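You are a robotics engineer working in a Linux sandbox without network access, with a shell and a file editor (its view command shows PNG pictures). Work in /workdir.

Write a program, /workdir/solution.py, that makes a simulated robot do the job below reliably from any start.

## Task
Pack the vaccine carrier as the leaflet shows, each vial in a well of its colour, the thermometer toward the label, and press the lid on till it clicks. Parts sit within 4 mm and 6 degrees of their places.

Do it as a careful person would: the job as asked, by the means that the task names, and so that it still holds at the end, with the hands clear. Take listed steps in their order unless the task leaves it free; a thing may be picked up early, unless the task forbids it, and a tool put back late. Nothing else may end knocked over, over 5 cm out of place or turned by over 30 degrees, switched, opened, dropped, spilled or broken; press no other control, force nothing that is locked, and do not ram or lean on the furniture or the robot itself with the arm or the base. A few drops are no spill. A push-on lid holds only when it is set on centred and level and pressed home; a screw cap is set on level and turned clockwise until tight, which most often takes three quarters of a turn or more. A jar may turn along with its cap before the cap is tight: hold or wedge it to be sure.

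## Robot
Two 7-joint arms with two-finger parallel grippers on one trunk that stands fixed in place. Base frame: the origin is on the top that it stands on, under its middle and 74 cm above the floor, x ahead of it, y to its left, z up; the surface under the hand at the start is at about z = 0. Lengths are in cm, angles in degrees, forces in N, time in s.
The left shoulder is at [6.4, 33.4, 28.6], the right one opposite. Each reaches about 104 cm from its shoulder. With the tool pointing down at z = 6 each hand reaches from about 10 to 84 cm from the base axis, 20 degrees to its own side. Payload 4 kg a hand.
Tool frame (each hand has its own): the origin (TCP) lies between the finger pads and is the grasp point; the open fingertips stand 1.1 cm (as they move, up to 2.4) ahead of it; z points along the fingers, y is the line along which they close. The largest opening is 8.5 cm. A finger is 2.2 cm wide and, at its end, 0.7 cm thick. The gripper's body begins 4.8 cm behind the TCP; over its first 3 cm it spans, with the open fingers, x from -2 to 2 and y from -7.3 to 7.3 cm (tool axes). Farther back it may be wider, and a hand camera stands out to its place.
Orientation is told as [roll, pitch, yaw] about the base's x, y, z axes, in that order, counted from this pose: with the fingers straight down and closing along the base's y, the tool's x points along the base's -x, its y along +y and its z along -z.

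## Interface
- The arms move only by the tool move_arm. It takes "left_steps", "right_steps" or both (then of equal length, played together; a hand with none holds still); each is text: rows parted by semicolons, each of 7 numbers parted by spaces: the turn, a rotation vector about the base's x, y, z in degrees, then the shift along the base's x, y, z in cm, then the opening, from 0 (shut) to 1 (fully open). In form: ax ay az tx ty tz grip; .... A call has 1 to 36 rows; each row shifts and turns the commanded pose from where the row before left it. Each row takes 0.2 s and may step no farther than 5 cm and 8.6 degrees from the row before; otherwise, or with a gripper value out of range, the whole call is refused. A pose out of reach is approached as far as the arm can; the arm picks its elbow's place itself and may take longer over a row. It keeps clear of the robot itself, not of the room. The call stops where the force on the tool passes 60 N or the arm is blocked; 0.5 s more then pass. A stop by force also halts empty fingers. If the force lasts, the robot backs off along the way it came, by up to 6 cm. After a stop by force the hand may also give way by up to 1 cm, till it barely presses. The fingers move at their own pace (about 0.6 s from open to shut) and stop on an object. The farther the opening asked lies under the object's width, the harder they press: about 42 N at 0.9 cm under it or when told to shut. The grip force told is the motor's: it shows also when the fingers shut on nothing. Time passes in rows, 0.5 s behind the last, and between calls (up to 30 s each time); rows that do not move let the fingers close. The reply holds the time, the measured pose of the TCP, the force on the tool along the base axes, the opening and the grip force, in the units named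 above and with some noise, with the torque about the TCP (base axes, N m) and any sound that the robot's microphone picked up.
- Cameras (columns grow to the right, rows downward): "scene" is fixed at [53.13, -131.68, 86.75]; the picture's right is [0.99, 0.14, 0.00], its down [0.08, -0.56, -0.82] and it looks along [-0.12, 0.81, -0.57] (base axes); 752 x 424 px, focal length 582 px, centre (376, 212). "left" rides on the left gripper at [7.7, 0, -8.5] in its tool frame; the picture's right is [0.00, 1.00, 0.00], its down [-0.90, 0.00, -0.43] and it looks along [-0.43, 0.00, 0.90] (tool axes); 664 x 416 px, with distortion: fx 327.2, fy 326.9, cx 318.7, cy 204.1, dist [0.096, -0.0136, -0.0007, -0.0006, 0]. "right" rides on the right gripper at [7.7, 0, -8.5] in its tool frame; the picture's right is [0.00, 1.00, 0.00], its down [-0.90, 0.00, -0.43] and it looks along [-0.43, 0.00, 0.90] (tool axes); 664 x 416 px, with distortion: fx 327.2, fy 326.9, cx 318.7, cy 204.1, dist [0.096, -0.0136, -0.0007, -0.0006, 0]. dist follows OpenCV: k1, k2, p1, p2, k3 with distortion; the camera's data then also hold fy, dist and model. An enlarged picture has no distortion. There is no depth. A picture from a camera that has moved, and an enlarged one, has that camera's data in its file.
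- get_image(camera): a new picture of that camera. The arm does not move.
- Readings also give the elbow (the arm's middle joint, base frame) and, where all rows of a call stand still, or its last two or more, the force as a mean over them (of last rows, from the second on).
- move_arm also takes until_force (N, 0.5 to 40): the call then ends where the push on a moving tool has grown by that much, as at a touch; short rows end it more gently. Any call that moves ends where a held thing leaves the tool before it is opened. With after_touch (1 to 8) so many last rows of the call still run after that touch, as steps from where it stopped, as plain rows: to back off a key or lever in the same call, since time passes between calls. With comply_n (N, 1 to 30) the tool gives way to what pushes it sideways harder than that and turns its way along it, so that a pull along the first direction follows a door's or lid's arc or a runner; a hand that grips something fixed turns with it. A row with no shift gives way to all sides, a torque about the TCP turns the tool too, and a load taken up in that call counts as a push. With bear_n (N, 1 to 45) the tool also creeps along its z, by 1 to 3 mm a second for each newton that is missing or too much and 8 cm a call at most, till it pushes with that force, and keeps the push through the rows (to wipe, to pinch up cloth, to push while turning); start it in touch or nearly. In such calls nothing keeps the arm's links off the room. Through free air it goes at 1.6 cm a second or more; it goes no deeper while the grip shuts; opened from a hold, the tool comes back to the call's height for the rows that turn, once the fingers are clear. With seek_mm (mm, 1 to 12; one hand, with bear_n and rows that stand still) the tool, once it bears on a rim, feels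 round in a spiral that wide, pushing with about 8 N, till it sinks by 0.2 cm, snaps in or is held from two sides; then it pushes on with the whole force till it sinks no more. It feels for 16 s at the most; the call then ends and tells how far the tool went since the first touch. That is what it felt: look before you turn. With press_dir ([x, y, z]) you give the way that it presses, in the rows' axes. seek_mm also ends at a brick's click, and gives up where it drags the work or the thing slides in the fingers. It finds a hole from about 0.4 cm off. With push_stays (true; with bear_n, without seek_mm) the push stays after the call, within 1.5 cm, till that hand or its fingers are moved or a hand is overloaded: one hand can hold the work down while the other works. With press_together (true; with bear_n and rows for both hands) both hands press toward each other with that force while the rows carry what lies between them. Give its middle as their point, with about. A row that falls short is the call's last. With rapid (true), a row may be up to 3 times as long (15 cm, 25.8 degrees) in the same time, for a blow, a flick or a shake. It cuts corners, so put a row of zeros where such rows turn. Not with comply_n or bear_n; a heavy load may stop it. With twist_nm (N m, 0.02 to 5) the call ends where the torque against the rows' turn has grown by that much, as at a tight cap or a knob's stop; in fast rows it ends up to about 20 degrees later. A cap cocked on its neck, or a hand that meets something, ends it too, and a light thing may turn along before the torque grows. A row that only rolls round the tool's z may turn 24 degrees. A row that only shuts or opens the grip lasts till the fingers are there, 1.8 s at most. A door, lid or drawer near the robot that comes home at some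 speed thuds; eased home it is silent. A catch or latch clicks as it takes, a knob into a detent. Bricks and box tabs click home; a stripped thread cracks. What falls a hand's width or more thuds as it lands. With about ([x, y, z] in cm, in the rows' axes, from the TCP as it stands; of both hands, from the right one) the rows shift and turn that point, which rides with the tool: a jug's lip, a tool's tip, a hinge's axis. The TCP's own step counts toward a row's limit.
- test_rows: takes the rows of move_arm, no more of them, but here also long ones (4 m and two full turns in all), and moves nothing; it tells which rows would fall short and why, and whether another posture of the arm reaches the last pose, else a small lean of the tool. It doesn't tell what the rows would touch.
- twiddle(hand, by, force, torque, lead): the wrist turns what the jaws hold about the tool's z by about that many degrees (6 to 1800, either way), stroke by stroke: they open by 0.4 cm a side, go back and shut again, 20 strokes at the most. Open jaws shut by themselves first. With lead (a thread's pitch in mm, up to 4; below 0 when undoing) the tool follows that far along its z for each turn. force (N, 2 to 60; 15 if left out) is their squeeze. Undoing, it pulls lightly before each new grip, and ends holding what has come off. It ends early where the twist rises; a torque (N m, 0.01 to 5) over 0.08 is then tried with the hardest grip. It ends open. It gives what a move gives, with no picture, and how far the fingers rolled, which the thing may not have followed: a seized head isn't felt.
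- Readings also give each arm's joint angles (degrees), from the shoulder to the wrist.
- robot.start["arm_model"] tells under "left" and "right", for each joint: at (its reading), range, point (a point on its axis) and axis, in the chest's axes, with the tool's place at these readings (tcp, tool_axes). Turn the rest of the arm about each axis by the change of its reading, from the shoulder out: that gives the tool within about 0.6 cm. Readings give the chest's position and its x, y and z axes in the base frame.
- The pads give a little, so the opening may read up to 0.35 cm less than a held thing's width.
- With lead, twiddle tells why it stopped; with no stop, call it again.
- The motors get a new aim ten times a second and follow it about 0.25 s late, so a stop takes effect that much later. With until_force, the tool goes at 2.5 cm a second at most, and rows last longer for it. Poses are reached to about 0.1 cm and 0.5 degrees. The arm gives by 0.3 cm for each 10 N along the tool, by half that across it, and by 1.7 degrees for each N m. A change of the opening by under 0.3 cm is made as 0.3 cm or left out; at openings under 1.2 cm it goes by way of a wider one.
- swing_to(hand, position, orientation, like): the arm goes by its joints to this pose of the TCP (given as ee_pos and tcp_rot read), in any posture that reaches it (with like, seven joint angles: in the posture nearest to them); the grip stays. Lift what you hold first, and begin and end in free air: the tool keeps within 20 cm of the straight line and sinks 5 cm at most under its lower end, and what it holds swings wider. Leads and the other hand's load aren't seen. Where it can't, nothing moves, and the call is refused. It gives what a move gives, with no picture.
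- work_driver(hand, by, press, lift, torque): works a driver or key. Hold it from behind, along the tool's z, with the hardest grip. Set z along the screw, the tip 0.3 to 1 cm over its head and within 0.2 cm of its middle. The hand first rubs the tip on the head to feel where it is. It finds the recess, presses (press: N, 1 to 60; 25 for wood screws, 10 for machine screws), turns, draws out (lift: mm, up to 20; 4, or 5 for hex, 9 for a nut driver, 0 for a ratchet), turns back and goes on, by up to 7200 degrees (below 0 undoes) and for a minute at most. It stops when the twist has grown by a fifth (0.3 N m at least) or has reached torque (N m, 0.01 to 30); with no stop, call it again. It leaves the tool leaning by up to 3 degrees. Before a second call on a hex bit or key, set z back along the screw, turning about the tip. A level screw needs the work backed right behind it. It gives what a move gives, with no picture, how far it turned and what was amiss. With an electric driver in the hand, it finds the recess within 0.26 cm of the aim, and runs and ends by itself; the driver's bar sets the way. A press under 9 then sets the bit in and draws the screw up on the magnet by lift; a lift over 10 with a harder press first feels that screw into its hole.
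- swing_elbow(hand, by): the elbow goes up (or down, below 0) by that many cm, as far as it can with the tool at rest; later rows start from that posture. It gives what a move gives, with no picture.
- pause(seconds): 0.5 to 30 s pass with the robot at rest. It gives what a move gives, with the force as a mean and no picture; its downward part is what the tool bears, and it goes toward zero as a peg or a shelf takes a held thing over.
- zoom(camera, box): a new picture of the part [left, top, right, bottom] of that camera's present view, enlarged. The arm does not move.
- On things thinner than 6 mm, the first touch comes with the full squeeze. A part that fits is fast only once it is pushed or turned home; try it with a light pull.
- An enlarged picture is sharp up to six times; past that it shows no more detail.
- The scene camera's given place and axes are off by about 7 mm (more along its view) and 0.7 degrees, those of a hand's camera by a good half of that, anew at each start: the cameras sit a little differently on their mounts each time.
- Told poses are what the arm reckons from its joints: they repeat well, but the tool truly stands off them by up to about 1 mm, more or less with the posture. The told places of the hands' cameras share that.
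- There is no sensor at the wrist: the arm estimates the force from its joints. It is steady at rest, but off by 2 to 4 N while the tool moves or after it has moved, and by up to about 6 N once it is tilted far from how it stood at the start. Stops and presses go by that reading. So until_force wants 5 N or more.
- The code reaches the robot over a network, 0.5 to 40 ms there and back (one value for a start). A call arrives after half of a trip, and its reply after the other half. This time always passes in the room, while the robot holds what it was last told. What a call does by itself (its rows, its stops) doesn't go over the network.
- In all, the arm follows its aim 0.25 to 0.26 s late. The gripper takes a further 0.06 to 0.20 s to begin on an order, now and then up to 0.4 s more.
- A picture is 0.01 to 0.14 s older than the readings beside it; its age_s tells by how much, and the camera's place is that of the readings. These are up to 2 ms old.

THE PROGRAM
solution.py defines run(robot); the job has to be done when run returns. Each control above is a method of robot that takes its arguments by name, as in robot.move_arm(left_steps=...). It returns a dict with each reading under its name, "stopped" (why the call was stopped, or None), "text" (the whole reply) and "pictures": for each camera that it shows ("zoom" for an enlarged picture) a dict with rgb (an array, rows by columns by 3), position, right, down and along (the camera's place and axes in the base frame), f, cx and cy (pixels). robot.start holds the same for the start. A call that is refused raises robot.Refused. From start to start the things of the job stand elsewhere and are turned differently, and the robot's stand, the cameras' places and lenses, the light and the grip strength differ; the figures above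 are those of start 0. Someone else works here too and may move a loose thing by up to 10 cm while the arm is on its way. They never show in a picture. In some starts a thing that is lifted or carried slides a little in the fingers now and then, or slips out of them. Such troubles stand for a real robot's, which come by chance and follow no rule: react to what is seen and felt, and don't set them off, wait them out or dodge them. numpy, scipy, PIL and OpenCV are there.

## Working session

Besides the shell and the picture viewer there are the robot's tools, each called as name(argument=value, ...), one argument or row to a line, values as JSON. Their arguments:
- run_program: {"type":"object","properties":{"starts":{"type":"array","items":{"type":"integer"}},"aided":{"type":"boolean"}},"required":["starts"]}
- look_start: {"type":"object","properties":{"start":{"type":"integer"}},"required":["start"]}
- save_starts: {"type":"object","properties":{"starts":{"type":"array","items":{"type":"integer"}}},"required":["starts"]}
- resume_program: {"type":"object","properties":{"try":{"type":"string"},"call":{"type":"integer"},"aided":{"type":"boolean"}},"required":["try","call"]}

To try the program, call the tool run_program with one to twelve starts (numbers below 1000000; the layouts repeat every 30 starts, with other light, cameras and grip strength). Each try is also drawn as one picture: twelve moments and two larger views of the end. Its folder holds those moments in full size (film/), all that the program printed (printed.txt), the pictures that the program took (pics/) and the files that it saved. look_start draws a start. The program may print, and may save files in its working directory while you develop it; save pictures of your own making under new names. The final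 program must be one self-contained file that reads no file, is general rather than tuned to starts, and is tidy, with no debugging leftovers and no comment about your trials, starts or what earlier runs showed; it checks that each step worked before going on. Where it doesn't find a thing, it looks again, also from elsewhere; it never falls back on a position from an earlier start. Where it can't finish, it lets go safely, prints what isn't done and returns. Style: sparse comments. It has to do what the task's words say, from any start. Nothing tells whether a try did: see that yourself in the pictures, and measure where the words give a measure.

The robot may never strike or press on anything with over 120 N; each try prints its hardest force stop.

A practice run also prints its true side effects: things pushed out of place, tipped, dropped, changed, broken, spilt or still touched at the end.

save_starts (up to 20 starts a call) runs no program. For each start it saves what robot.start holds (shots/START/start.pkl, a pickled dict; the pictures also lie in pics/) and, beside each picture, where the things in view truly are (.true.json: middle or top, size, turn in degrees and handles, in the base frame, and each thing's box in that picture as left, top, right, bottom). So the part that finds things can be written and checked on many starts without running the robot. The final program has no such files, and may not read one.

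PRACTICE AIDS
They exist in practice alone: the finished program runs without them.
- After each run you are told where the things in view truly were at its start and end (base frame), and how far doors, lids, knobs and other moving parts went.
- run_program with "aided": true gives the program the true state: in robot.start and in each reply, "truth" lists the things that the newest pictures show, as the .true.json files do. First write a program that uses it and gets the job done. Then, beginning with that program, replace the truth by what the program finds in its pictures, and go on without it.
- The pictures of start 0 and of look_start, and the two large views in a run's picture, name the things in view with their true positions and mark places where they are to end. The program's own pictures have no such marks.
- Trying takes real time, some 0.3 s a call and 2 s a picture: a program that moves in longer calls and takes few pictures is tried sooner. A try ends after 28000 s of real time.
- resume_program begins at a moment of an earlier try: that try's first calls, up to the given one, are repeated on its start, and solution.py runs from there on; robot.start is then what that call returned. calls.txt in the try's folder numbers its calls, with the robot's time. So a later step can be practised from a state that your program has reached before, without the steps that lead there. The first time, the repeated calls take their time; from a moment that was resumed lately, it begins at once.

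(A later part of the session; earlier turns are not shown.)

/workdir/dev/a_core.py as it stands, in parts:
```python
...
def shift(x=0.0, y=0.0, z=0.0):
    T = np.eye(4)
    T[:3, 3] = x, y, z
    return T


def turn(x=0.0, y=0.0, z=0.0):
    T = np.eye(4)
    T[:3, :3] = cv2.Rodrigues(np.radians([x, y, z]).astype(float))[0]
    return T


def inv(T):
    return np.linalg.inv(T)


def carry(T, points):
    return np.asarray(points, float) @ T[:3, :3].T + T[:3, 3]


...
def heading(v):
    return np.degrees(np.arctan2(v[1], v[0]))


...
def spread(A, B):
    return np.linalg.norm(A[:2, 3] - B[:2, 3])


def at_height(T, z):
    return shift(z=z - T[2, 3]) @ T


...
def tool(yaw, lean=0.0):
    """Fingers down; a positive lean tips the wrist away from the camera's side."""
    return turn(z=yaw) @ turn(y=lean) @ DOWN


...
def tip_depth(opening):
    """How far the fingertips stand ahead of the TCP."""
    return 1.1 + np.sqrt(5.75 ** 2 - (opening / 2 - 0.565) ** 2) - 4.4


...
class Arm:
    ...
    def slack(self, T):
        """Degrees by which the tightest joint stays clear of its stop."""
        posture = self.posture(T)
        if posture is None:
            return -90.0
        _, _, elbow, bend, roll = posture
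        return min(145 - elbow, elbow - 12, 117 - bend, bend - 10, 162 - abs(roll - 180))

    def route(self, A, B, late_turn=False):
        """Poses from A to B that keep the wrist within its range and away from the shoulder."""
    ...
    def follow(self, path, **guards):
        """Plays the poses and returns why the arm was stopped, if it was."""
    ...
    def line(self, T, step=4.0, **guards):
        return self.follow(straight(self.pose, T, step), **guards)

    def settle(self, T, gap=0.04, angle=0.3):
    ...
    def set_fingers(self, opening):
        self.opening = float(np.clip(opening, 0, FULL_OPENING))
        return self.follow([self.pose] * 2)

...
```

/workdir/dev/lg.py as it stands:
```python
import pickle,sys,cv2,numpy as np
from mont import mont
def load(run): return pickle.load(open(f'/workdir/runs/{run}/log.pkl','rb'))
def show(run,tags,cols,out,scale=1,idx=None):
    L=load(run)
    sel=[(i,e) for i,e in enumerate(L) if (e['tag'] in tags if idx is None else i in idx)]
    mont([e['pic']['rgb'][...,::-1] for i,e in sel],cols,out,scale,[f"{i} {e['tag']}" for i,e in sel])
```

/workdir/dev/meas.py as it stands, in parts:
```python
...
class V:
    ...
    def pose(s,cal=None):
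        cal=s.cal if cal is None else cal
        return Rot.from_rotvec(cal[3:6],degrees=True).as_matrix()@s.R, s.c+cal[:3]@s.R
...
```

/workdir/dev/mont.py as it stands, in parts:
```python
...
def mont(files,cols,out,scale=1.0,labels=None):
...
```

```bash
cd /workdir/dev; cat mont.py; python3 -c "
from lg import *
ims=[];lab=[]
for s in (6,2,4):
    L=load(f'010_start{s}')
    for e in L:
        if e['tag'] in('grip foam pad','held foam pad','in foam pad','after foam pad'):
            t=[t for t in e['truth'] if t['name']=='foam pad']
            print(s,e['tag'],e['width'],t and (t[0]['centre'],t[0]['size'],t[0]['foot_top_z'],t[0]['tilt']))
            ims.append(e['pic']['rgb'][60:416,100:560,::-1]);lab.append(f\"{s} {e['tag']}\")
mont(ims,4,'m1.png',.8,lab)
"
```

```text
import sys,cv2,numpy as np
def mont(files,cols,out,scale=1.0,labels=None):
    ims=[cv2.imread(f) if isinstance(f,str) else f for f in files]
    ims=[cv2.resize(i,None,fx=scale,fy=scale,interpolation=cv2.INTER_AREA if scale<1 else cv2.INTER_CUBIC) if scale!=1 else i.copy() for i in ims]
    h=max(i.shape[0] for i in ims); w=max(i.shape[1] for i in ims)
    rows=(len(ims)+cols-1)//cols
    M=np.zeros((rows*h,cols*w,3),np.uint8)
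    for k,i in enumerate(ims):
        if labels: cv2.putText(i,str(labels[k]),(5,18),cv2.FONT_HERSHEY_SIMPLEX,0.6,(0,255,255),2)
        M[k//cols*h:k//cols*h+i.shape[0],k%cols*w:k%cols*w+i.shape[1]]=i
    cv2.imwrite(out,M)
if __name__=='__main__':
    mont(sys.argv[4:],int(sys.argv[2]),sys.argv[1],float(sys.argv[3]),[f[-22:] for f in sys.argv[4:]])
6 grip foam pad 1.04 ([27.4, -30.6, 1.7], [10.2, 10.2, 3.4], [0.0, 3.4], 0)
6 held foam pad 1.04 ([27.3, -30.6, 22.1], [10.2, 10.2, 3.4], [20.3, 23.8], 0)
6 in foam pad 1.04 ([30.9, -10.4, 10.9], [10.2, 10.2, 3.4], [9.2, 12.6], 0)
6 after foam pad 2.41 ([31.1, -11.4, 11.6], [10.2, 10.2, 3.4], [9.0, 14.2], 11)
2 grip foam pad 1.01 ([42.0, -34.4, 1.7], [10.2, 10.2, 3.4], [0.0, 3.5], 0)
2 held foam pad 1.01 ([42.0, -34.3, 22.2], [10.2, 10.2, 3.4], [20.5, 24.0], 0)
2 in foam pad 1.01 ([31.5, -18.1, 10.9], [10.2, 10.2, 3.4], [9.2, 12.6], 0)
2 after foam pad 2.41 ([30.7, -18.5, 11.6], [10.2, 10.2, 3.4], [7.8, 15.5], 24)
4 grip foam pad 1.04 ([42.0, -38.0, 1.7], [10.2, 10.2, 3.4], [0.0, 3.5], 1)
4 held foam pad 1.04 ([41.9, -38.0, 22.2], [10.2, 10.2, 3.4], [20.4, 24.0], 1)
4 in foam pad 1.01 ([31.5, -18.0, 10.9], [10.2, 10.2, 3.4], [9.2, 12.7], 0)
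4 after foam pad 2.39 ([31.6, -17.8, 11.4], [10.2, 10.2, 3.4], [9.7, 13.1], 0)
```

View /workdir/dev/m1.png

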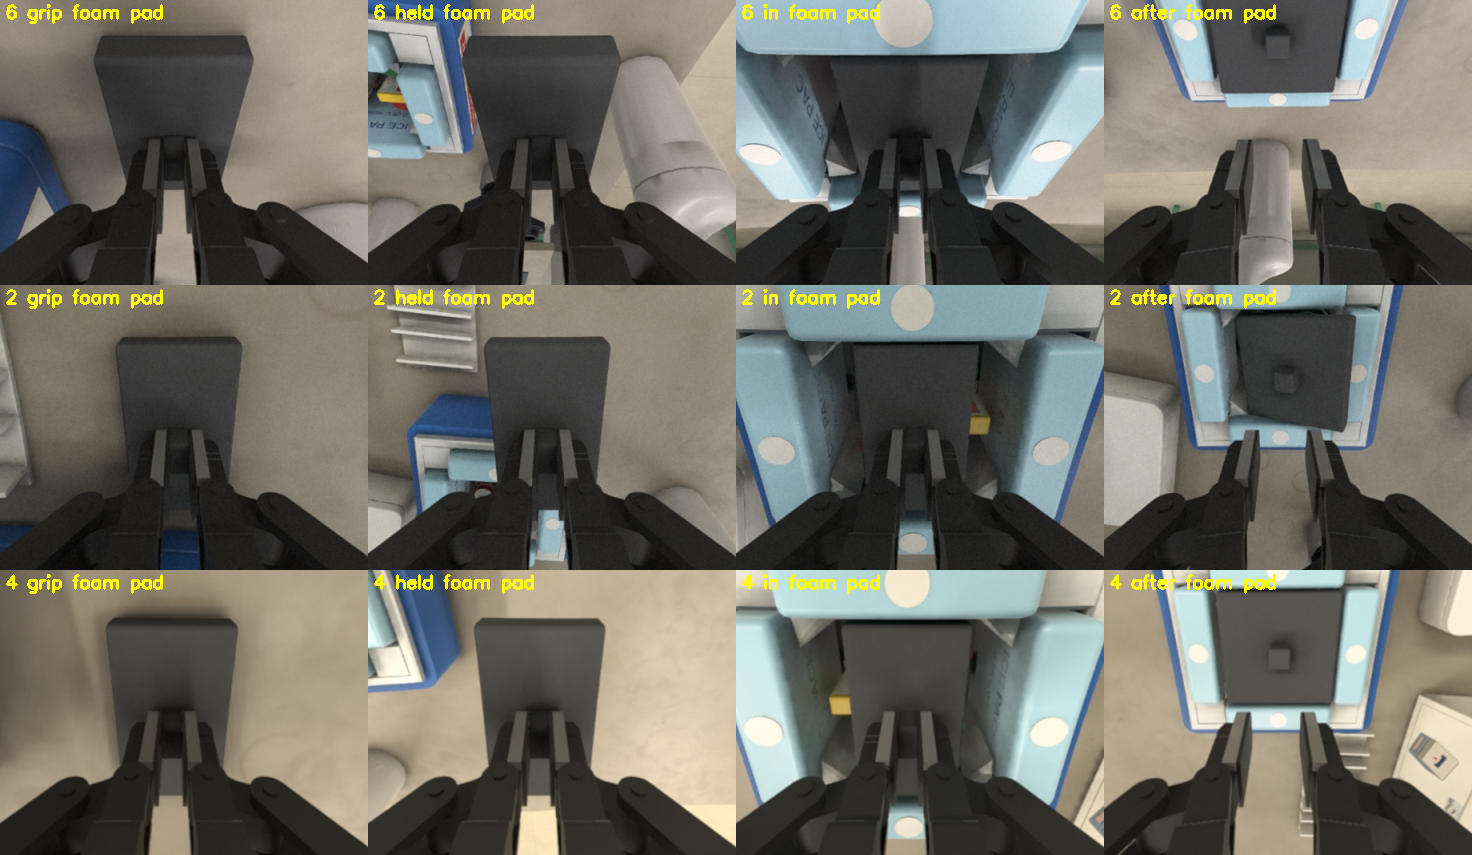

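```bash
cd /workdir; ls start0/pics runs/010_start4 runs/010_start4/film | head -50; cat shots/4/pics/000_scene.true.json | head -c 900; echo; head -30 runs/010_start5/printed.txt | sed 's/np.float64//g' | cut -c1-200
```

```text
runs/010_start4:
calls.txt
film
film.png
log.pkl
pics
printed.txt
solution.py

runs/010_start4/film:
00_0s.png
01_22s.png
02_43s.png
03_61s.png
04_81s.png
05_110s.png
06_132s.png
07_169s.png
08_201s.png
09_245s.png
10_311s.png
11_362s.png

start0/pics:
000_left.json
000_left.png
000_right.json
000_right.png
000_scene.json
000_scene.png
{"time_s": 0.0, "things": [{"name": "ice pack", "centre": [49.9, -23.5, 5.2], "size": [10.5, 2.8, 9.5], "yaw": 43.0, "tilt": 0, "foot_top_z": [0.4, 9.9], "box": [381, 193, 416, 248]}, {"name": "ice pack", "centre": [54.0, -27.9, 5.2], "size": [10.5, 2.8, 9.5], "yaw": 43.0, "tilt": 0, "foot_top_z": [0.4, 9.9], "box": [401, 206, 437, 261]}, {"name": "ice pack", "centre": [58.0, -32.4, 5.2], "size": [10.5, 2.8, 9.5], "yaw": 43.0, "tilt": 0, "foot_top_z": [0.4, 9.9], "box": [422, 219, 459, 275]}, {"name": "ice pack", "centre": [70.1, -45.5, 4.8], "size": [10.5, 2.8, 9.5], "yaw": 61.0, "tilt": 0, "foot_top_z": [0.0, 9.5], "box": [493, 259, 522, 321]}, {"name": "vial insert", "centre": [15.3, -6.2, 3.6], "size": [10.0, 10.0, 7.2], "yaw": -18.0, "tilt": 0, "foot_top_z": [0.0, 7.2], "box": [229, 176, 275, 212]}, {"name": "vaccine vial", "centre": [25.4, 4.0, 2.5], "size": [2.4, 2.4, 5.0], "yaw":
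   home l [32.32 11.59 41.99] F [ 0.4 -1.6 -0.2] w 8.53 0.1 
[42.7  3.4  4.2 82.4 -0.3 94.2 81.4]
   home r [ 35.83 -49.83  42.  ] F [ 0.   0.3 -3.4] w 8.53 0.0 
[-25.8   3.9   4.3  81.7  -0.4  94.4 -78.6]
   parked r [ 53.74 -41.95  88.62] F [3.1 5.  0.8] w 8.53 0.0 
[-17.1  -3.6  -4.4  45.   -3.   58.8   1.7]
   parked l [34.17 -6.31 88.54] F [-1.1 -2.  -1.3] w 8.53 0.2 
[45.9 -4.  -5.4 45.6 -4.6 58.6  2.5]
   unparked r [ 41.4  -39.79  35.95] F [ 1.3  1.3 -0.5] w 8.53 0.1 
[-14.7   6.6  -4.   89.8   0.3  83.4   0.6]
== ice pack [50.2, -16.2, 5.2] right [(3.2), 1, 38, 34, 0]
   test every row is in reach 
   grip r [ 50.19 -16.23  10.75] F [-1.1 -0.6  0.4] w 2.81 45.0 
   in 7.27 r [36.39 -6.13 19.66] F [ 1.1 -2.  -2.7] w 2.81 45.0 touch
   end [0.49 6.86 7.1 ] 0 9
== ice pack [47.5, 2.0, 4.8] right [(4.1), 1, 40, 24, 0]
   test every row is in reach 
   grip r [47.5   1.99 10.33] F [ 0.4  0.3 -1.1] w 2.81 45.2 
   SLID moved [2.5 0.1 0.8] tilt 39 dyaw 1 w 2.81 [28.3, -4.3, 20.2] [13.2, 27.2]
   SLID over [2.4 0.1 1.1] tilt 39 dyaw 1 w 2.81 [28.2, -4.5, 16.0] [8.9, 23.0]
   in 7.72 r [26.63 -6.25 20.11] F [-1.6 -1.9 -2.1] w 2.81 44.6 touch
   SLID in [2.  0.1 1.5] tilt 39 dyaw 0 w 2.81 [28.0, -4.8, 16.0] [9.0, 23.0]
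   end [-7.57 -2.47  4.9 ] 90 45
== ice pack [59.0, -24.4, 5.2] right [(6.0), 1, 19, 12, 0]
   test every row is in reach 
   grip r [ 58.98 -24.45  10.77] F [ 0.  -0.9  0.4] w 2.81 44.9 
   in 7.74 r [ 26.69 -15.82  20.13] F [-0.4 -1.1 -2.9] w 2.81 45.0 touch
   end [-7.57 -2.47  4.9 ] 90 45
== ice pack [61.7, -42.8, 4.8] right [(8.1), 1, 38, 25, 0]
   test every row is in reach 
```

View /workdir/start0/pics/000_scene.png

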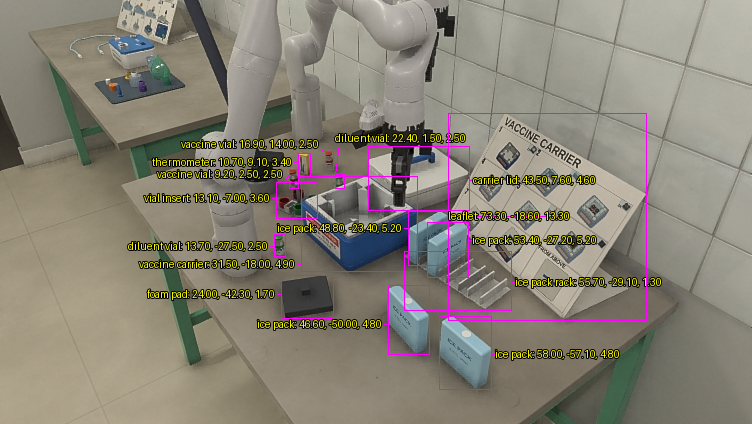

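```bash
cd /workdir/dev; python3 -c "
from lg import *
import glob,json
for run in ['009_start3']+[f'010_start{s}' for s in (0,1,2,4,5,6,7,8)]:
    s=run.split('start')[1]
    st=[]
    for f in glob.glob(f'/workdir/shots/{s}/pics/*.true.json'): st+=json.load(open(f))['things']
    L=load(run);seen=set()
    for i,e in enumerate(L):
        for t in e['truth']:
            if t['foot_top_z'][0]>0.5 or t['foot_top_z'][0]<-.1: continue
            d=min([np.linalg.norm(np.subtract(t['centre'],u['centre'])) for u in st if u['name']==t['name']] or [-1])
            key=(t['name'],tuple(np.round(t['centre'])))
            if (d>1 or d<0) and key not in seen: seen.add(key);print(run,i,e['tag'],t['name'],t['centre'],round(d,1))
"; grep -n "SLID" /workdir/runs/009_start3/printed.txt | cut -c1-140 | head -20
```

```text
010_start1 0 survey diluent vial [19.4, -5.4, 2.5] 13.6
010_start1 3 survey leaflet [76.0, -22.4, 13.3] -1
010_start4 3 survey leaflet [73.5, -20.4, 13.3] -1
010_start5 21 moved ice pack vaccine carrier [29.9, -11.4, 4.9] 1.6
010_start5 33 after ice pack ice pack [17.6, -27.4, 3.5] 34.5
010_start5 34 high ice pack ice pack [15.4, -29.7, 1.4] 37.5
010_start5 95 high thermometer thermometer [36.4, -23.2, 3.4] 38.8
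010_start8 3 survey leaflet [74.1, -19.3, 13.3] -1
29:   SLID moved [ 0.   0.  -0.7] tilt 0 dyaw 0 w 2.8 [36.4, -15.8, 18.6] [13.9, 23.4]
30:   SLID over [-0.   0.1 -0.7] tilt 0 dyaw 0 w 2.8 [36.3, -15.8, 14.3] [9.5, 19.1]
32:   SLID in [ 0.   0.1 -0.7] tilt 0 dyaw 0 w 2.8 [36.3, -15.8, 6.8] [2.0, 11.6]
38:   SLID in [-0.1  0.  -0. ] tilt 3 dyaw 4 w 1.4 [31.5, -11.0, 12.8] [9.0, 16.7]
63:   SLID held [ 0.1  0.1 -0.3] tilt 1 dyaw 0 w 1.2 [19.7, 11.3, 20.4] [17.0, 23.8]
69:   SLID held [ 0.  -0.  -0.8] tilt 1 dyaw 0 w 1.05 [23.8, -33.3, 21.4] [19.6, 23.1]
70:   SLID moved [ 0.   0.  -0.8] tilt 0 dyaw 0 w 1.05 [31.6, -11.1, 21.6] [19.9, 23.3]
71:   SLID over [-0.   0.1 -0.8] tilt 0 dyaw 0 w 1.05 [31.5, -10.9, 13.0] [11.2, 14.7]
73:   SLID in [-0.  -0.  -0.8] tilt 2 dyaw 1 w 1.05 [31.4, -10.9, 11.9] [10.0, 13.9]
```

```bash
cd /workdir; ls -la --time-style=full-iso runs/010_start*/printed.txt | cut -c30-; python3 - <<'E'
import pickle
L=pickle.load(open('runs/010_start4/log.pkl','rb'))
tags=[e['tag'] for e in L]
calls=[l for l in open('runs/010_start4/calls.txt') if 'get_image' in l]
print(len(tags),len(calls))
for t,c in zip(tags,calls):
    if t.startswith('after'): print(t,c.strip()[:80])
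E
grep -n "^==" runs/010_start4/printed.txt | sed 's/np.float64//g' | cut -c1-100; cd dev; python3 -c "
from mont import *
mont([f'/workdir/shots/{s}/pics/000_right.png' for s in range(0,40,2)],5,'m1.png',.42,list(range(0,40,2)))"
```

```text
 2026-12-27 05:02:03.193395044 +0000 runs/010_start0/printed.txt
 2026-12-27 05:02:17.181395555 +0000 runs/010_start1/printed.txt
 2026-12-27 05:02:21.233395704 +0000 runs/010_start2/printed.txt
 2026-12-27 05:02:02.597395022 +0000 runs/010_start4/printed.txt
 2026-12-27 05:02:41.373396440 +0000 runs/010_start5/printed.txt
 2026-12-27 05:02:14.397395454 +0000 runs/010_start6/printed.txt
 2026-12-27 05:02:18.449395602 +0000 runs/010_start7/printed.txt
 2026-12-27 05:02:09.757395284 +0000 runs/010_start8/printed.txt
116 116
after ice pack 50 62.7 s get_image
after ice pack 77 91.6 s get_image
after ice pack 104 120.7 s get_image
after ice pack 129 147.6 s get_image
after vial insert 152 171.6 s get_image
after vaccine vial 177 196.0 s get_image
after vaccine vial 204 224.3 s get_image
after diluent vial 231 252.8 s get_image
after diluent vial 260 288.0 s get_image
after thermometer 287 313.1 s get_image
after foam pad 311 334.2 s get_image
after carrier lid 340 361.6 s get_image
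11:== ice pack [49.9, -23.5, 5.2] right [(1.7), 1, 34, 26, 0]
16:== ice pack [54.0, -27.9, 5.2] right [(1.7), 1, 19, 14, 0]
21:== ice pack [58.0, -32.3, 5.2] right [(6.0), 1, 24, 5, 0]
26:== ice pack [70.1, -45.5, 4.8] right [(7.9), 1, 22, 19, 0]
31:== vial insert [15.3, -6.2, 3.6] right [(4.2), (1.82), 10, 13, 0]
36:== vaccine vial [25.4, 4.0, 2.5] right [(3.7), (-0.02), 6, 5, 20]
41:== vaccine vial [25.5, 17.5, 2.5] right [(3.4), (-0.22), 34, 22, -20]
46:== diluent vial [17.5, 14.3, 2.5] right [(3.2), (-0.7), 28, 4, 20]
51:== diluent vial [11.9, 15.9, 2.5] right [(5.8), (-0.02), 15, 10, 20]
56:== thermometer [10.5, 5.3, 3.4] right [(4.0), (1.1), 39, 22, -15]
61:== foam pad [42.0, -38.0, 1.7] right [(4.6), 1, 15, 16, 0]
66:== carrier lid [43.5, 8.9, 4.6] right [(10.0), 1, 39, 21, 0]
```

View /workdir/dev/m1.png

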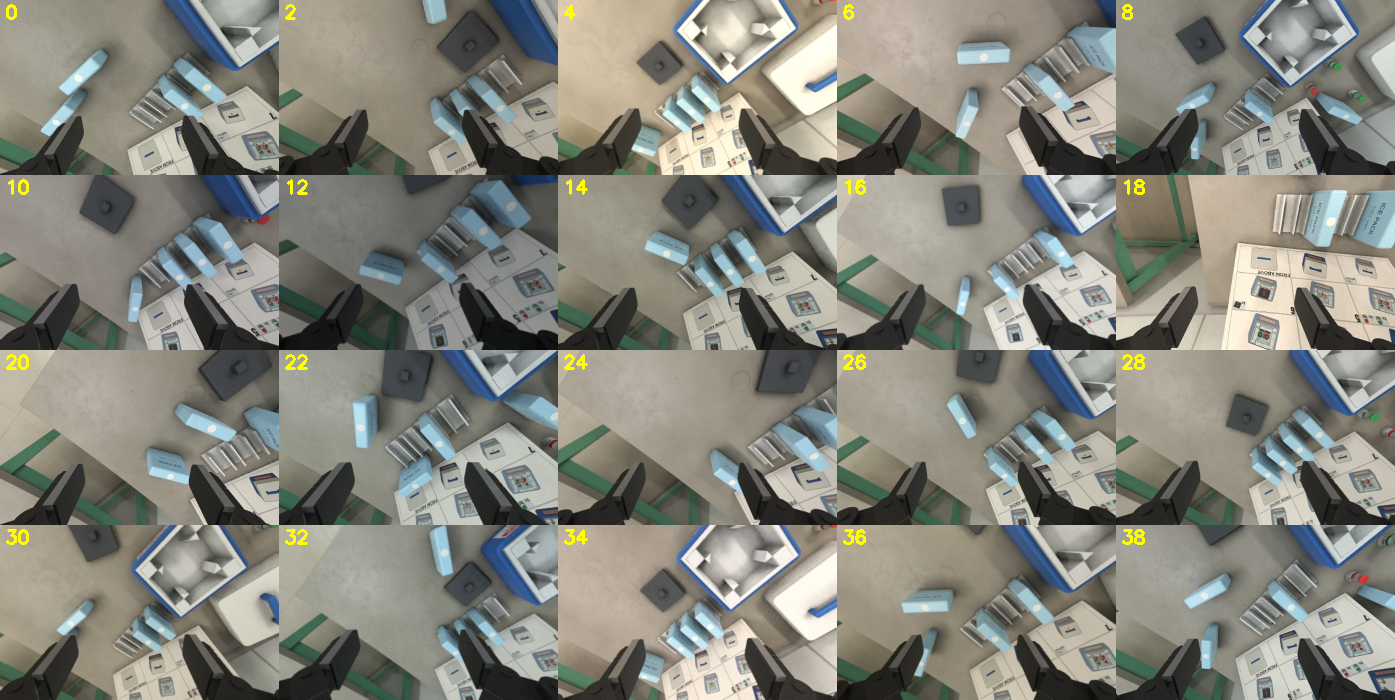

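```bash
cd /workdir/dev; cat > t_exp1.py <<'E'

def run(robot):
    robot.start.setdefault('arm_model',{s:{'point':[[0,0,0],[6.4,y,0.05]]} for s,y in(('left',33.4),('right',-33.4))})
    a=Arm(robot,'right');C=shift(31.5,-18,0)@turn(z=-45)
    a.set_fingers(2.4)
    def G(wx,wy,z,lean,dy=0):
        # hand leans toward the carrier's middle
        yaw=heading(C[:3,:3]@[-wx,-wy,0])+(0 if lean>=0 else 180)+dy
        return shift(*carry(C,[wx,wy,z]))@tool(yaw,lean)@shift(z=.8-tip_depth(2.4))
    for wx,wy,lean,dy in[(2.7,-2.7,l,0) for l in(10,15,20,25,30,35,40)]+[(2.7,-2.7,25,15),(2.7,-2.7,0,90),(2.7,-2.7,0,0),(2.7,-2.7,0,45)]+[(-2.7,-2.7,l,0) for l in(-20,-25,-30,-35)]+[(-2.7,-2.7,l,0) for l in(25,)]:
        T=G(wx,wy,15,lean,dy)
        if a.slack(T)<2: print(lean,dy,'no',a.slack(T));continue
        st=a.follow(a.route(a.pose,T))
        if st: print(lean,dy,st[:40]);continue
        a.line(G(wx,wy,10.5,lean,dy));a.settle(G(wx,wy,10.5,lean,dy))
        B=G(wx,wy,5.4,lean,dy)
        st=a.line(B,step=.2,until_force=5)
        print(wx,wy,lean,dy,'grip point z %.2f'%(5.4+a.pose[2,3]-B[2,3]),(a.pose-B)[:2,3].round(2),a.force,bool(st),round(a.slack(B)))
        a.line(T)
E
cat a_core.py t_exp1.py > ../solution.py
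```

```text
(no output)
```

resume_program(
  try="010_start4",
  call=152,
)

```text
start 4: the program ran to its end; ended at 320 s after 105 calls; force stops 0; side effects: none; picture: runs/011_start4/film.png
truly, at the start (base frame, cm): ice pack middle [49.9, -23.5, 5.2], turned 43.0 degrees; ice pack middle [54.0, -27.9, 5.2], turned 43.0 degrees; ice pack middle [58.0, -32.4, 5.2], turned 43.0 degrees; ice pack middle [70.1, -45.5, 4.8], turned 61.0 degrees; vial insert middle [15.3, -6.2, 3.6], turned -18.0 degrees; vaccine vial middle [25.4, 4.0, 2.5], turned 175.0 degrees; vaccine vial middle [25.5, 17.5, 2.5], turned -64.0 degrees; diluent vial middle [17.5, 14.3, 2.5], turned -137.0 degrees; diluent vial middle [11.9, 15.9, 2.5], turned 50.0 degrees; thermometer middle [10.5, 5.3, 3.4], turned 34.0 degrees; foam pad middle [42.0, -38.0, 1.7], turned -140.0 degrees; carrier lid middle [43.5, 8.9, 4.6], turned -44.0 degrees; vaccine carrier middle [31.5, -18.0, 4.9], turned -45.0 degrees; ice pack rack middle [56.0, -30.1, 1.3], turned -47.0 degrees
truly, at the end (base frame, cm): ice pack middle [36.2, -13.2, 6.8], turned -45.0 degrees; ice pack middle [26.6, -13.1, 6.8], turned -135.0 degrees; ice pack middle [26.6, -22.8, 6.8], turned 135.0 degrees; ice pack middle [36.2, -22.9, 6.8], turned -135.0 degrees; vial insert middle [31.4, -17.9, 5.6], turned -45.0 degrees; vaccine vial middle [25.4, 4.0, 2.5], turned 175.0 degrees; vaccine vial middle [25.5, 17.5, 2.5], turned -64.0 degrees; diluent vial middle [17.5, 14.3, 2.5], turned -137.0 degrees; diluent vial middle [11.9, 15.9, 2.5], turned 50.0 degrees; thermometer middle [10.5, 5.3, 3.4], turned 34.0 degrees; foam pad middle [42.0, -38.0, 1.7], turned -140.0 degrees; carrier lid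 middle [43.5, 8.9, 4.6], turned -44.0 degrees; vaccine carrier middle [31.5, -18.0, 4.9], turned -45.0 degrees; ice pack rack middle [56.0, -30.1, 1.3], turned -47.0 degrees
2.7 -2.7 10 0 grip point z 7.66 [ 0.01 -0.01] [-0.7 -0.3  0.5] True 13
2.7 -2.7 15 0 grip point z 7.51 [0.02 0.  ] [-2.4 -0.2  0.1] True 15
2.7 -2.7 20 0 grip point z 7.33 [ 0.06 -0.02] [-1.2 -2.1  1.8] True 10
2.7 -2.7 25 0 grip point z 5.35 [ 0.   -0.01] [-2.6 -0.9  3.3] True 5
2.7 -2.7 30 0 grip point z 5.40 [-0.08 -0.05] [-0.2  0.5  3.2] True 2
2.7 -2.7 35 0 grip point z 6.41 [0.01 0.07] [0.6 0.3 2.5] True 0
2.7 -2.7 40 0 grip point z 7.24 [0.01 0.04] [1.7 0.5 3.4] True -2
2.7 -2.7 25 15 grip point z 7.72 [ 0.05 -0.01] [ 1.4 -0.5  2.2] True 8
2.7 -2.7 0 90 grip point z 8.61 [-0.04  0.07] [-0.7  0.7  0. ] True 8
2.7 -2.7 0 0 grip point z 8.03 [ 0.03 -0.05] [-1.8  0.   1.5] True 8
2.7 -2.7 0 45 grip point z 8.26 [ 0.02 -0.  ] [-1.5 -0.8  0.3] True 8
-2.7 -2.7 -20 0 grip point z 7.24 [0.02 0.06] [-0.6 -2.1  1.1] True 22
-2.7 -2.7 -25 0 grip point z 6.10 [ 0.01 -0.02] [-1.3 -1.7  2.5] True 26
-2.7 -2.7 -30 0 grip point z 6.87 [ 0.05 -0.02] [ 0.6 -2.3  3. ] True 30
-2.7 -2.7 -35 0 grip point z 7.07 [ 0.   -0.02] [ 1.7 -1.2  2.5] True 34
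25 0 no -1.0916736077884934
```

```bash
cd /workdir/dev
cat > t_exp2.py <<'E'

def run(robot):
    robot.start.setdefault('arm_model',{s:{'point':[[0,0,0],[6.4,y,0.05]]} for s,y in(('left',33.4),('right',-33.4))})
    a=Arm(robot,'right');C=shift(31.5,-18,0)@turn(z=-45)
    def tr(tag):
        r=robot.get_image(camera='right');t=[t for t in r['truth'] if t['name']=='foam pad']
        if t: t=t[0];print(tag,'w',a.width,a.squeeze,carry(inv(C),t['centre']).round(2),t['foot_top_z'],t['yaw'],t['tilt'],a.force)
        return t
    G=shift(z=2.8)@tool(270)@shift(z=.8-tip_depth(1.8))
    P=shift(42,-38)@turn(z=-140)
    a.opening=3.4
    a.follow(a.route(a.pose,shift(z=18)@P@G));a.line(shift(z=4)@P@G);a.line(P@G,step=1);a.settle(P@G);tr('before')
    for o in(1.85,1.7,1.55,1.4):
        a.set_fingers(o);a.follow([a.pose]*3);tr('grip %.2f'%o);a.line(shift(z=2)@P@G,step=1);tr('  lifted');a.line(P@G,step=.5);a.set_fingers(3.4);tr('  released')
    Q=C@shift(z=9.7)
    for o,dz in((1.55,0),(1.55,-.3),(1.7,0)):
        a.set_fingers(o);a.follow([a.pose]*3);a.line(at_height(a.pose,22))
        if spread(a.pose,Q)>2: a.follow(a.route(a.pose,at_height(Q@G,22)))
        a.line(shift(z=2.5)@Q@G);a.settle(shift(z=2.5)@Q@G);tr('over %.2f'%o)
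        st=a.line(shift(z=dz)@Q@G,step=.3,until_force=6);tr('in %.2f %s'%(a.pose[2,3]-(Q@G)[2,3],bool(st)))
        a.set_fingers(3.6);tr('  released');robot.pause(seconds=1.5);tr('  later');a.line(shift(z=6)@Q@G,step=1);tr('  left')
        a.line(Q@G,step=1)
    a.line(shift(z=10)@Q@G)
E
cat a_core.py t_exp2.py > ../solution.py
```

```text
(no output)
```

resume_program(
  try="010_start4",
  call=287,
  aided=true,
)

```text
start 4: the program ran to its end; ended at 398 s after 91 calls; force stops 0; side effects: none; picture: runs/012_start4/film.png
truly, at the start (base frame, cm): ice pack middle [49.9, -23.5, 5.2], turned 43.0 degrees; ice pack middle [54.0, -27.9, 5.2], turned 43.0 degrees; ice pack middle [58.0, -32.4, 5.2], turned 43.0 degrees; ice pack middle [70.1, -45.5, 4.8], turned 61.0 degrees; vial insert middle [15.3, -6.2, 3.6], turned -18.0 degrees; vaccine vial middle [25.4, 4.0, 2.5], turned 175.0 degrees; vaccine vial middle [25.5, 17.5, 2.5], turned -64.0 degrees; diluent vial middle [17.5, 14.3, 2.5], turned -137.0 degrees; diluent vial middle [11.9, 15.9, 2.5], turned 50.0 degrees; thermometer middle [10.5, 5.3, 3.4], turned 34.0 degrees; foam pad middle [42.0, -38.0, 1.7], turned -140.0 degrees; carrier lid middle [43.5, 8.9, 4.6], turned -44.0 degrees; vaccine carrier middle [31.5, -18.0, 4.9], turned -45.0 degrees; ice pack rack middle [56.0, -30.1, 1.3], turned -47.0 degrees
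truly, at the end (base frame, cm): ice pack middle [36.3, -13.3, 6.8], turned -45.0 degrees; ice pack middle [26.8, -13.2, 6.8], turned -135.0 degrees; ice pack middle [26.6, -22.8, 6.8], turned 135.0 degrees; ice pack middle [36.4, -22.8, 6.8], turned -135.0 degrees; foam pad middle [31.6, -17.8, 11.4], turned -45.0 degrees; carrier lid middle [43.5, 8.9, 4.6], turned -44.0 degrees; vaccine carrier middle [31.5, -18.0, 4.9], turned -45.0 degrees; ice pack rack middle [56.0, -30.1, 1.3], turned -47.0 degrees; leaflet middle [73.5, -20.4, 13.3], turned -49.0 degrees
before w 3.37 0.0 [21.57 -6.72  1.7 ] [0.0, 3.4] -140.0 0 [ 0.3  0.3 -0.5]
grip 1.85 w 1.87 0.1 [21.64 -6.79  1.7 ] [0.0, 3.4] -140.0 0 [ 0.2  0.3 -0.5]
  lifted w 1.87 0.1 [21.57 -6.72  1.7 ] [0.0, 3.4] -140.0 0 [-0.9 -1.1 -1.7]
  released w 3.37 0.1 [21.57 -6.72  1.7 ] [0.0, 3.4] -140.0 0 [-2.4 -1.6  0.3]
grip 1.70 w 1.73 0.8 [21.57 -6.72  1.7 ] [0.0, 3.4] -140.0 0 [-2.4 -1.6  0.3]
  lifted w 1.73 1.4 [21.57 -6.72  3.8 ] [2.0, 5.6] -140.0 1 [-0.5 -1.2 -2.8]
  released w 3.4 0.0 [21.5  -6.79  1.7 ] [0.0, 3.4] -140.0 0 [-1.2 -0.5  0.7]
grip 1.55 w 1.6 2.6 [21.5  -6.79  1.7 ] [0.0, 3.4] -140.0 0 [-1.3 -0.5  0.7]
  lifted w 1.57 2.0 [21.57 -6.72  3.9 ] [2.2, 5.6] -140.0 0 [-0.6  0.6 -2.8]
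  released w 3.37 0.1 [21.43 -6.72  1.7 ] [0.0, 3.4] -140.0 0 [-1.9  0.3  0.5]
grip 1.40 w 1.48 3.0 [21.43 -6.72  1.7 ] [0.0, 3.4] -140.0 0 [-2.   0.4  0.8]
  lifted w 1.48 3.2 [21.5  -6.65  3.8 ] [2.0, 5.6] -140.0 1 [-1.9 -1.4 -3.2]
  released w 3.44 0.1 [21.5  -6.65  1.7 ] [0.0, 3.4] -140.0 0 [0.2 0.  1.9]
over 1.55 w 1.6 1.2 [ 0.   -0.14 13.8 ] [12.1, 15.5] -45.0 0 [-0.6  1.1  0.4]
in 0.02 False w 1.6 1.5 [ 0.   0.  11.4] [9.7, 13.1] -45.0 0 [-1.  -1.4  0.7]
  released w 3.6 0.1 [ 0.   0.  11.4] [9.7, 13.1] -45.0 0 [-1.1 -1.8  0.9]
  later w 3.6 0.1 [ 0.   0.  11.4] [9.7, 13.1] -45.0 0 [-1.1 -1.8  0.9]
  left w 3.6 0.1 [ 0.   0.  11.4] [9.7, 13.1] -45.0 0 [-0.4 -1.  -1.1]
over 1.55 w 1.6 2.0 [ 0.07  0.35 14.  ] [12.2, 15.8] -45.0 1 [-0.1 -2.5 -1.3]
in -0.22 False w 1.6 2.4 [ 0.07  0.21 11.4 ] [9.6, 13.1] -45.0 0 [ 1.1 -0.9  2.4]
  released w 3.6 0.1 [ 0.    0.28 11.4 ] [9.7, 13.1] -45.0 0 [-0.3 -0.4 -0.4]
  later w 3.6 0.1 [ 0.    0.28 11.4 ] [9.7, 13.1] -45.0 0 [-0.3 -0.4 -0.4]
  left w 3.6 0.1 [ 0.    0.28 11.4 ] [9.7, 13.1] -45.0 0 [-2.6 -0.1 -1.9]
over 1.70 w 1.73 1.2 [ 0.    0.14 13.9 ] [12.0, 15.8] -45.0 2 [-0.8 -0.5 -0.3]
in -0.01 False w 1.73 1.4 [-0.07  0.21 11.4 ] [9.7, 13.1] -45.0 0 [-2.  -0.5  2.6]
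  released w 3.64 0.1 [-0.07  0.21 11.4 ] [9.7, 13.1] -45.0 0 [-2.1 -0.4  1.4]
  later w 3.64 0.1 [-0.07  0.21 11.4 ] [9.7, 13.1] -45.0 0 [-2.1 -0.4  1.4]
  left w 3.64 0.0 [-0.07  0.21 11.4 ] [9.7, 13.1] -45.0 0 [ 0.2 -2.6 -3.5]
```

```bash
cd /workdir/dev; python3 -c "
from lg import *
L=load('010_start6');ims=[];lab=[]
for n in('ice pack','vial insert','diluent vial','thermometer','carrier lid'):
  for t in('pre','over','in'):
    e=[e for e in L if e['tag']==t+' '+n][-1];ims.append(e['pic']['rgb'][:330,:,::-1]);lab.append(e['tag'])
mont(ims,3,'m1.png',.8,lab)
"
```

```text
(no output)
```

View /workdir/dev/m1.png

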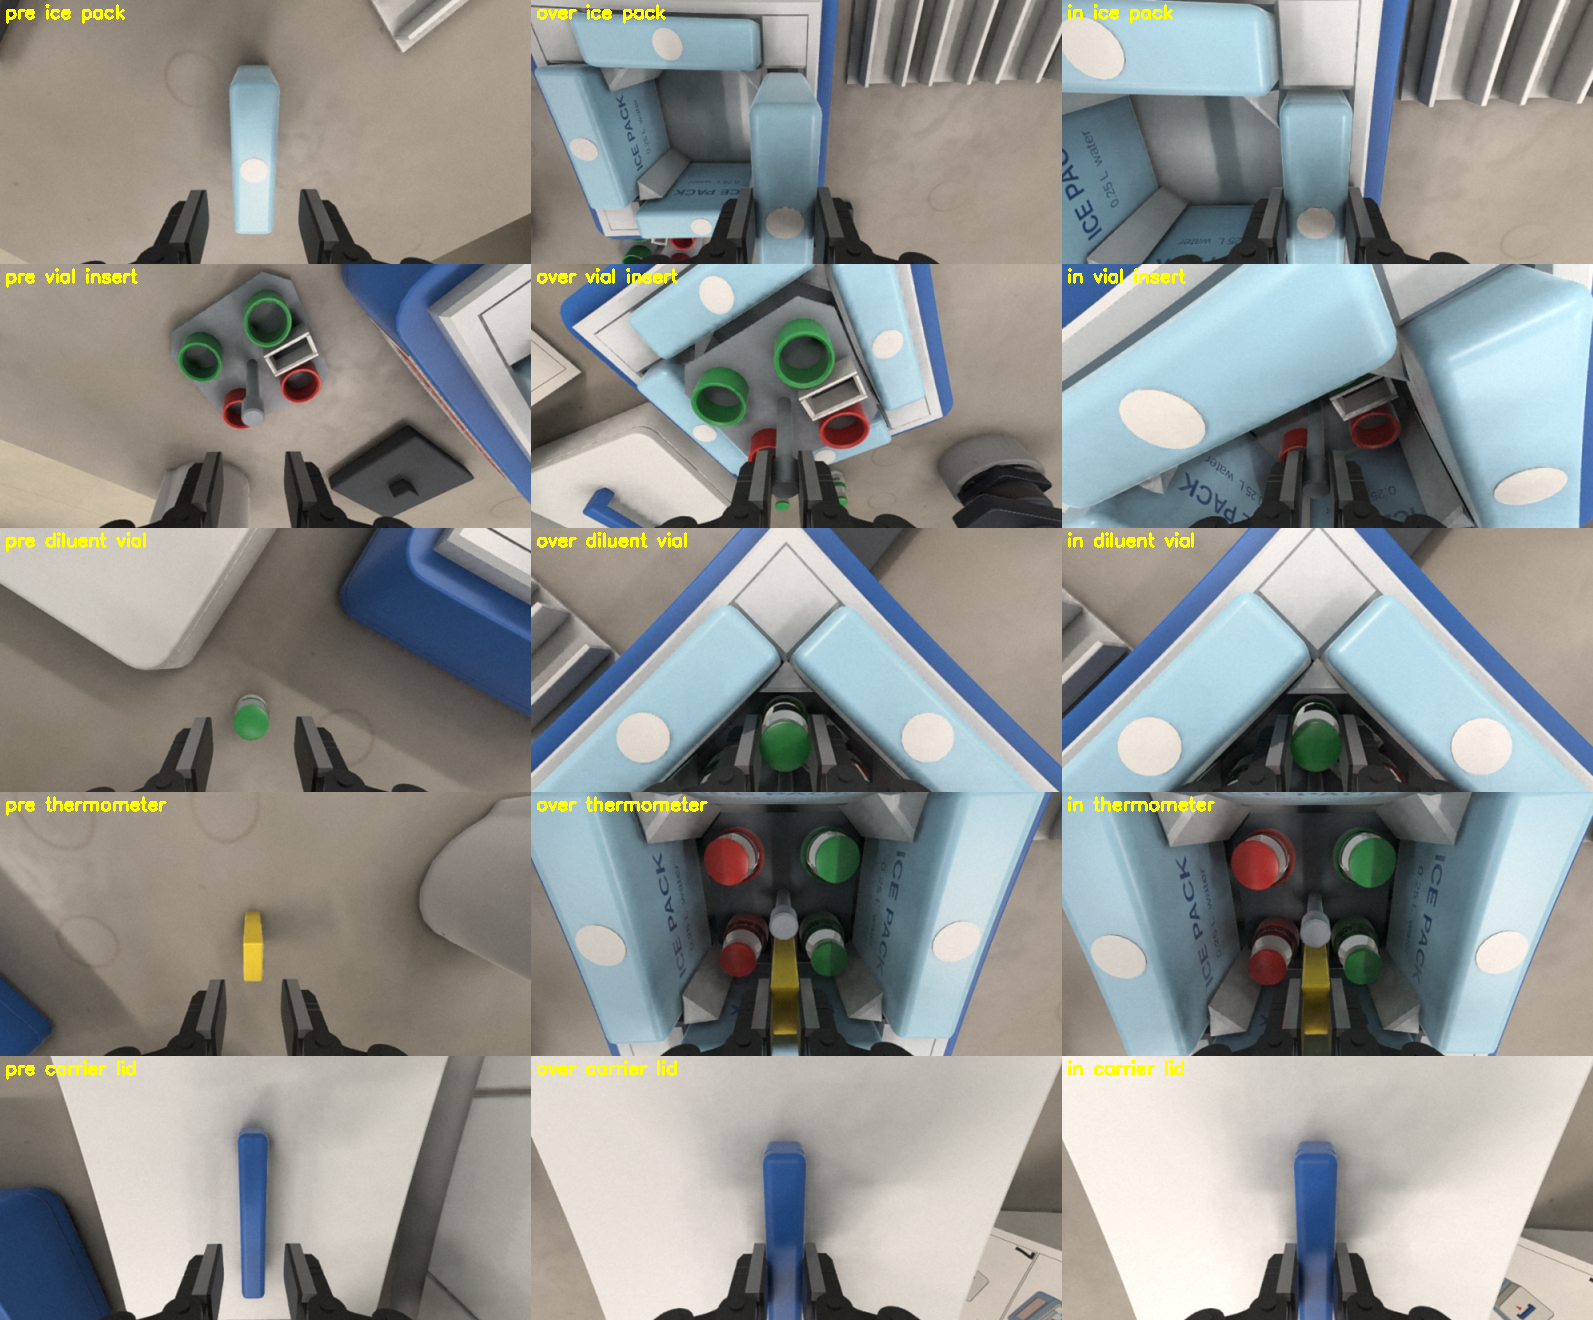

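```bash
cd /workdir/dev; python3 -c "
from lg import *
L=load('006_start3');print([(i,e['tag']) for i,e in enumerate(L)])
L=load('010_start4');ims=[];lab=[]
def crop(e,u,v,h,s): return cv2.resize(e['pic']['rgb'][max(v-h,0):v+h,u-h:u+h,::-1],(s,s),interpolation=cv2.INTER_CUBIC)
for t,k,u,v,h in(('held vaccine vial',1,319,215,100),('held vaccine vial',0,319,240,80),('held thermometer',0,319,230,100),('pre thermometer',0,319,190,90),('held ice pack',0,319,200,130),('held vial insert',0,319,170,160),('after thermometer',0,319,110,110),('after carrier lid',0,319,150,150)):
    e=[e for e in L if e['tag']==t][k];ims.append(crop(e,u,v,h,380));lab.append(t)
mont(ims,4,'m1.png',1,lab)
"
```

```text
[(0, 'carrier'), (1, 'carrier'), (2, 'carrier'), (3, 'carrier'), (4, 'carrier'), (5, 'carrierz'), (6, 'insert'), (7, 'insertz'), (8, 'insert'), (9, 'insertz'), (10, 'insert'), (11, 'insertz'), (12, 'thermo'), (13, 'thermoz'), (14, 'thermo'), (15, 'thermoz'), (16, 'pack'), (17, 'packz'), (18, 'pack'), (19, 'packz'), (20, 'foam'), (21, 'foamz'), (22, 'lid'), (23, 'lid'), (24, 'hand'), (25, 'fing'), (26, 'hand'), (27, 'fing'), (28, 'hand'), (29, 'fing'), (30, 'hand'), (31, 'fing'), (32, 'hand')]
```

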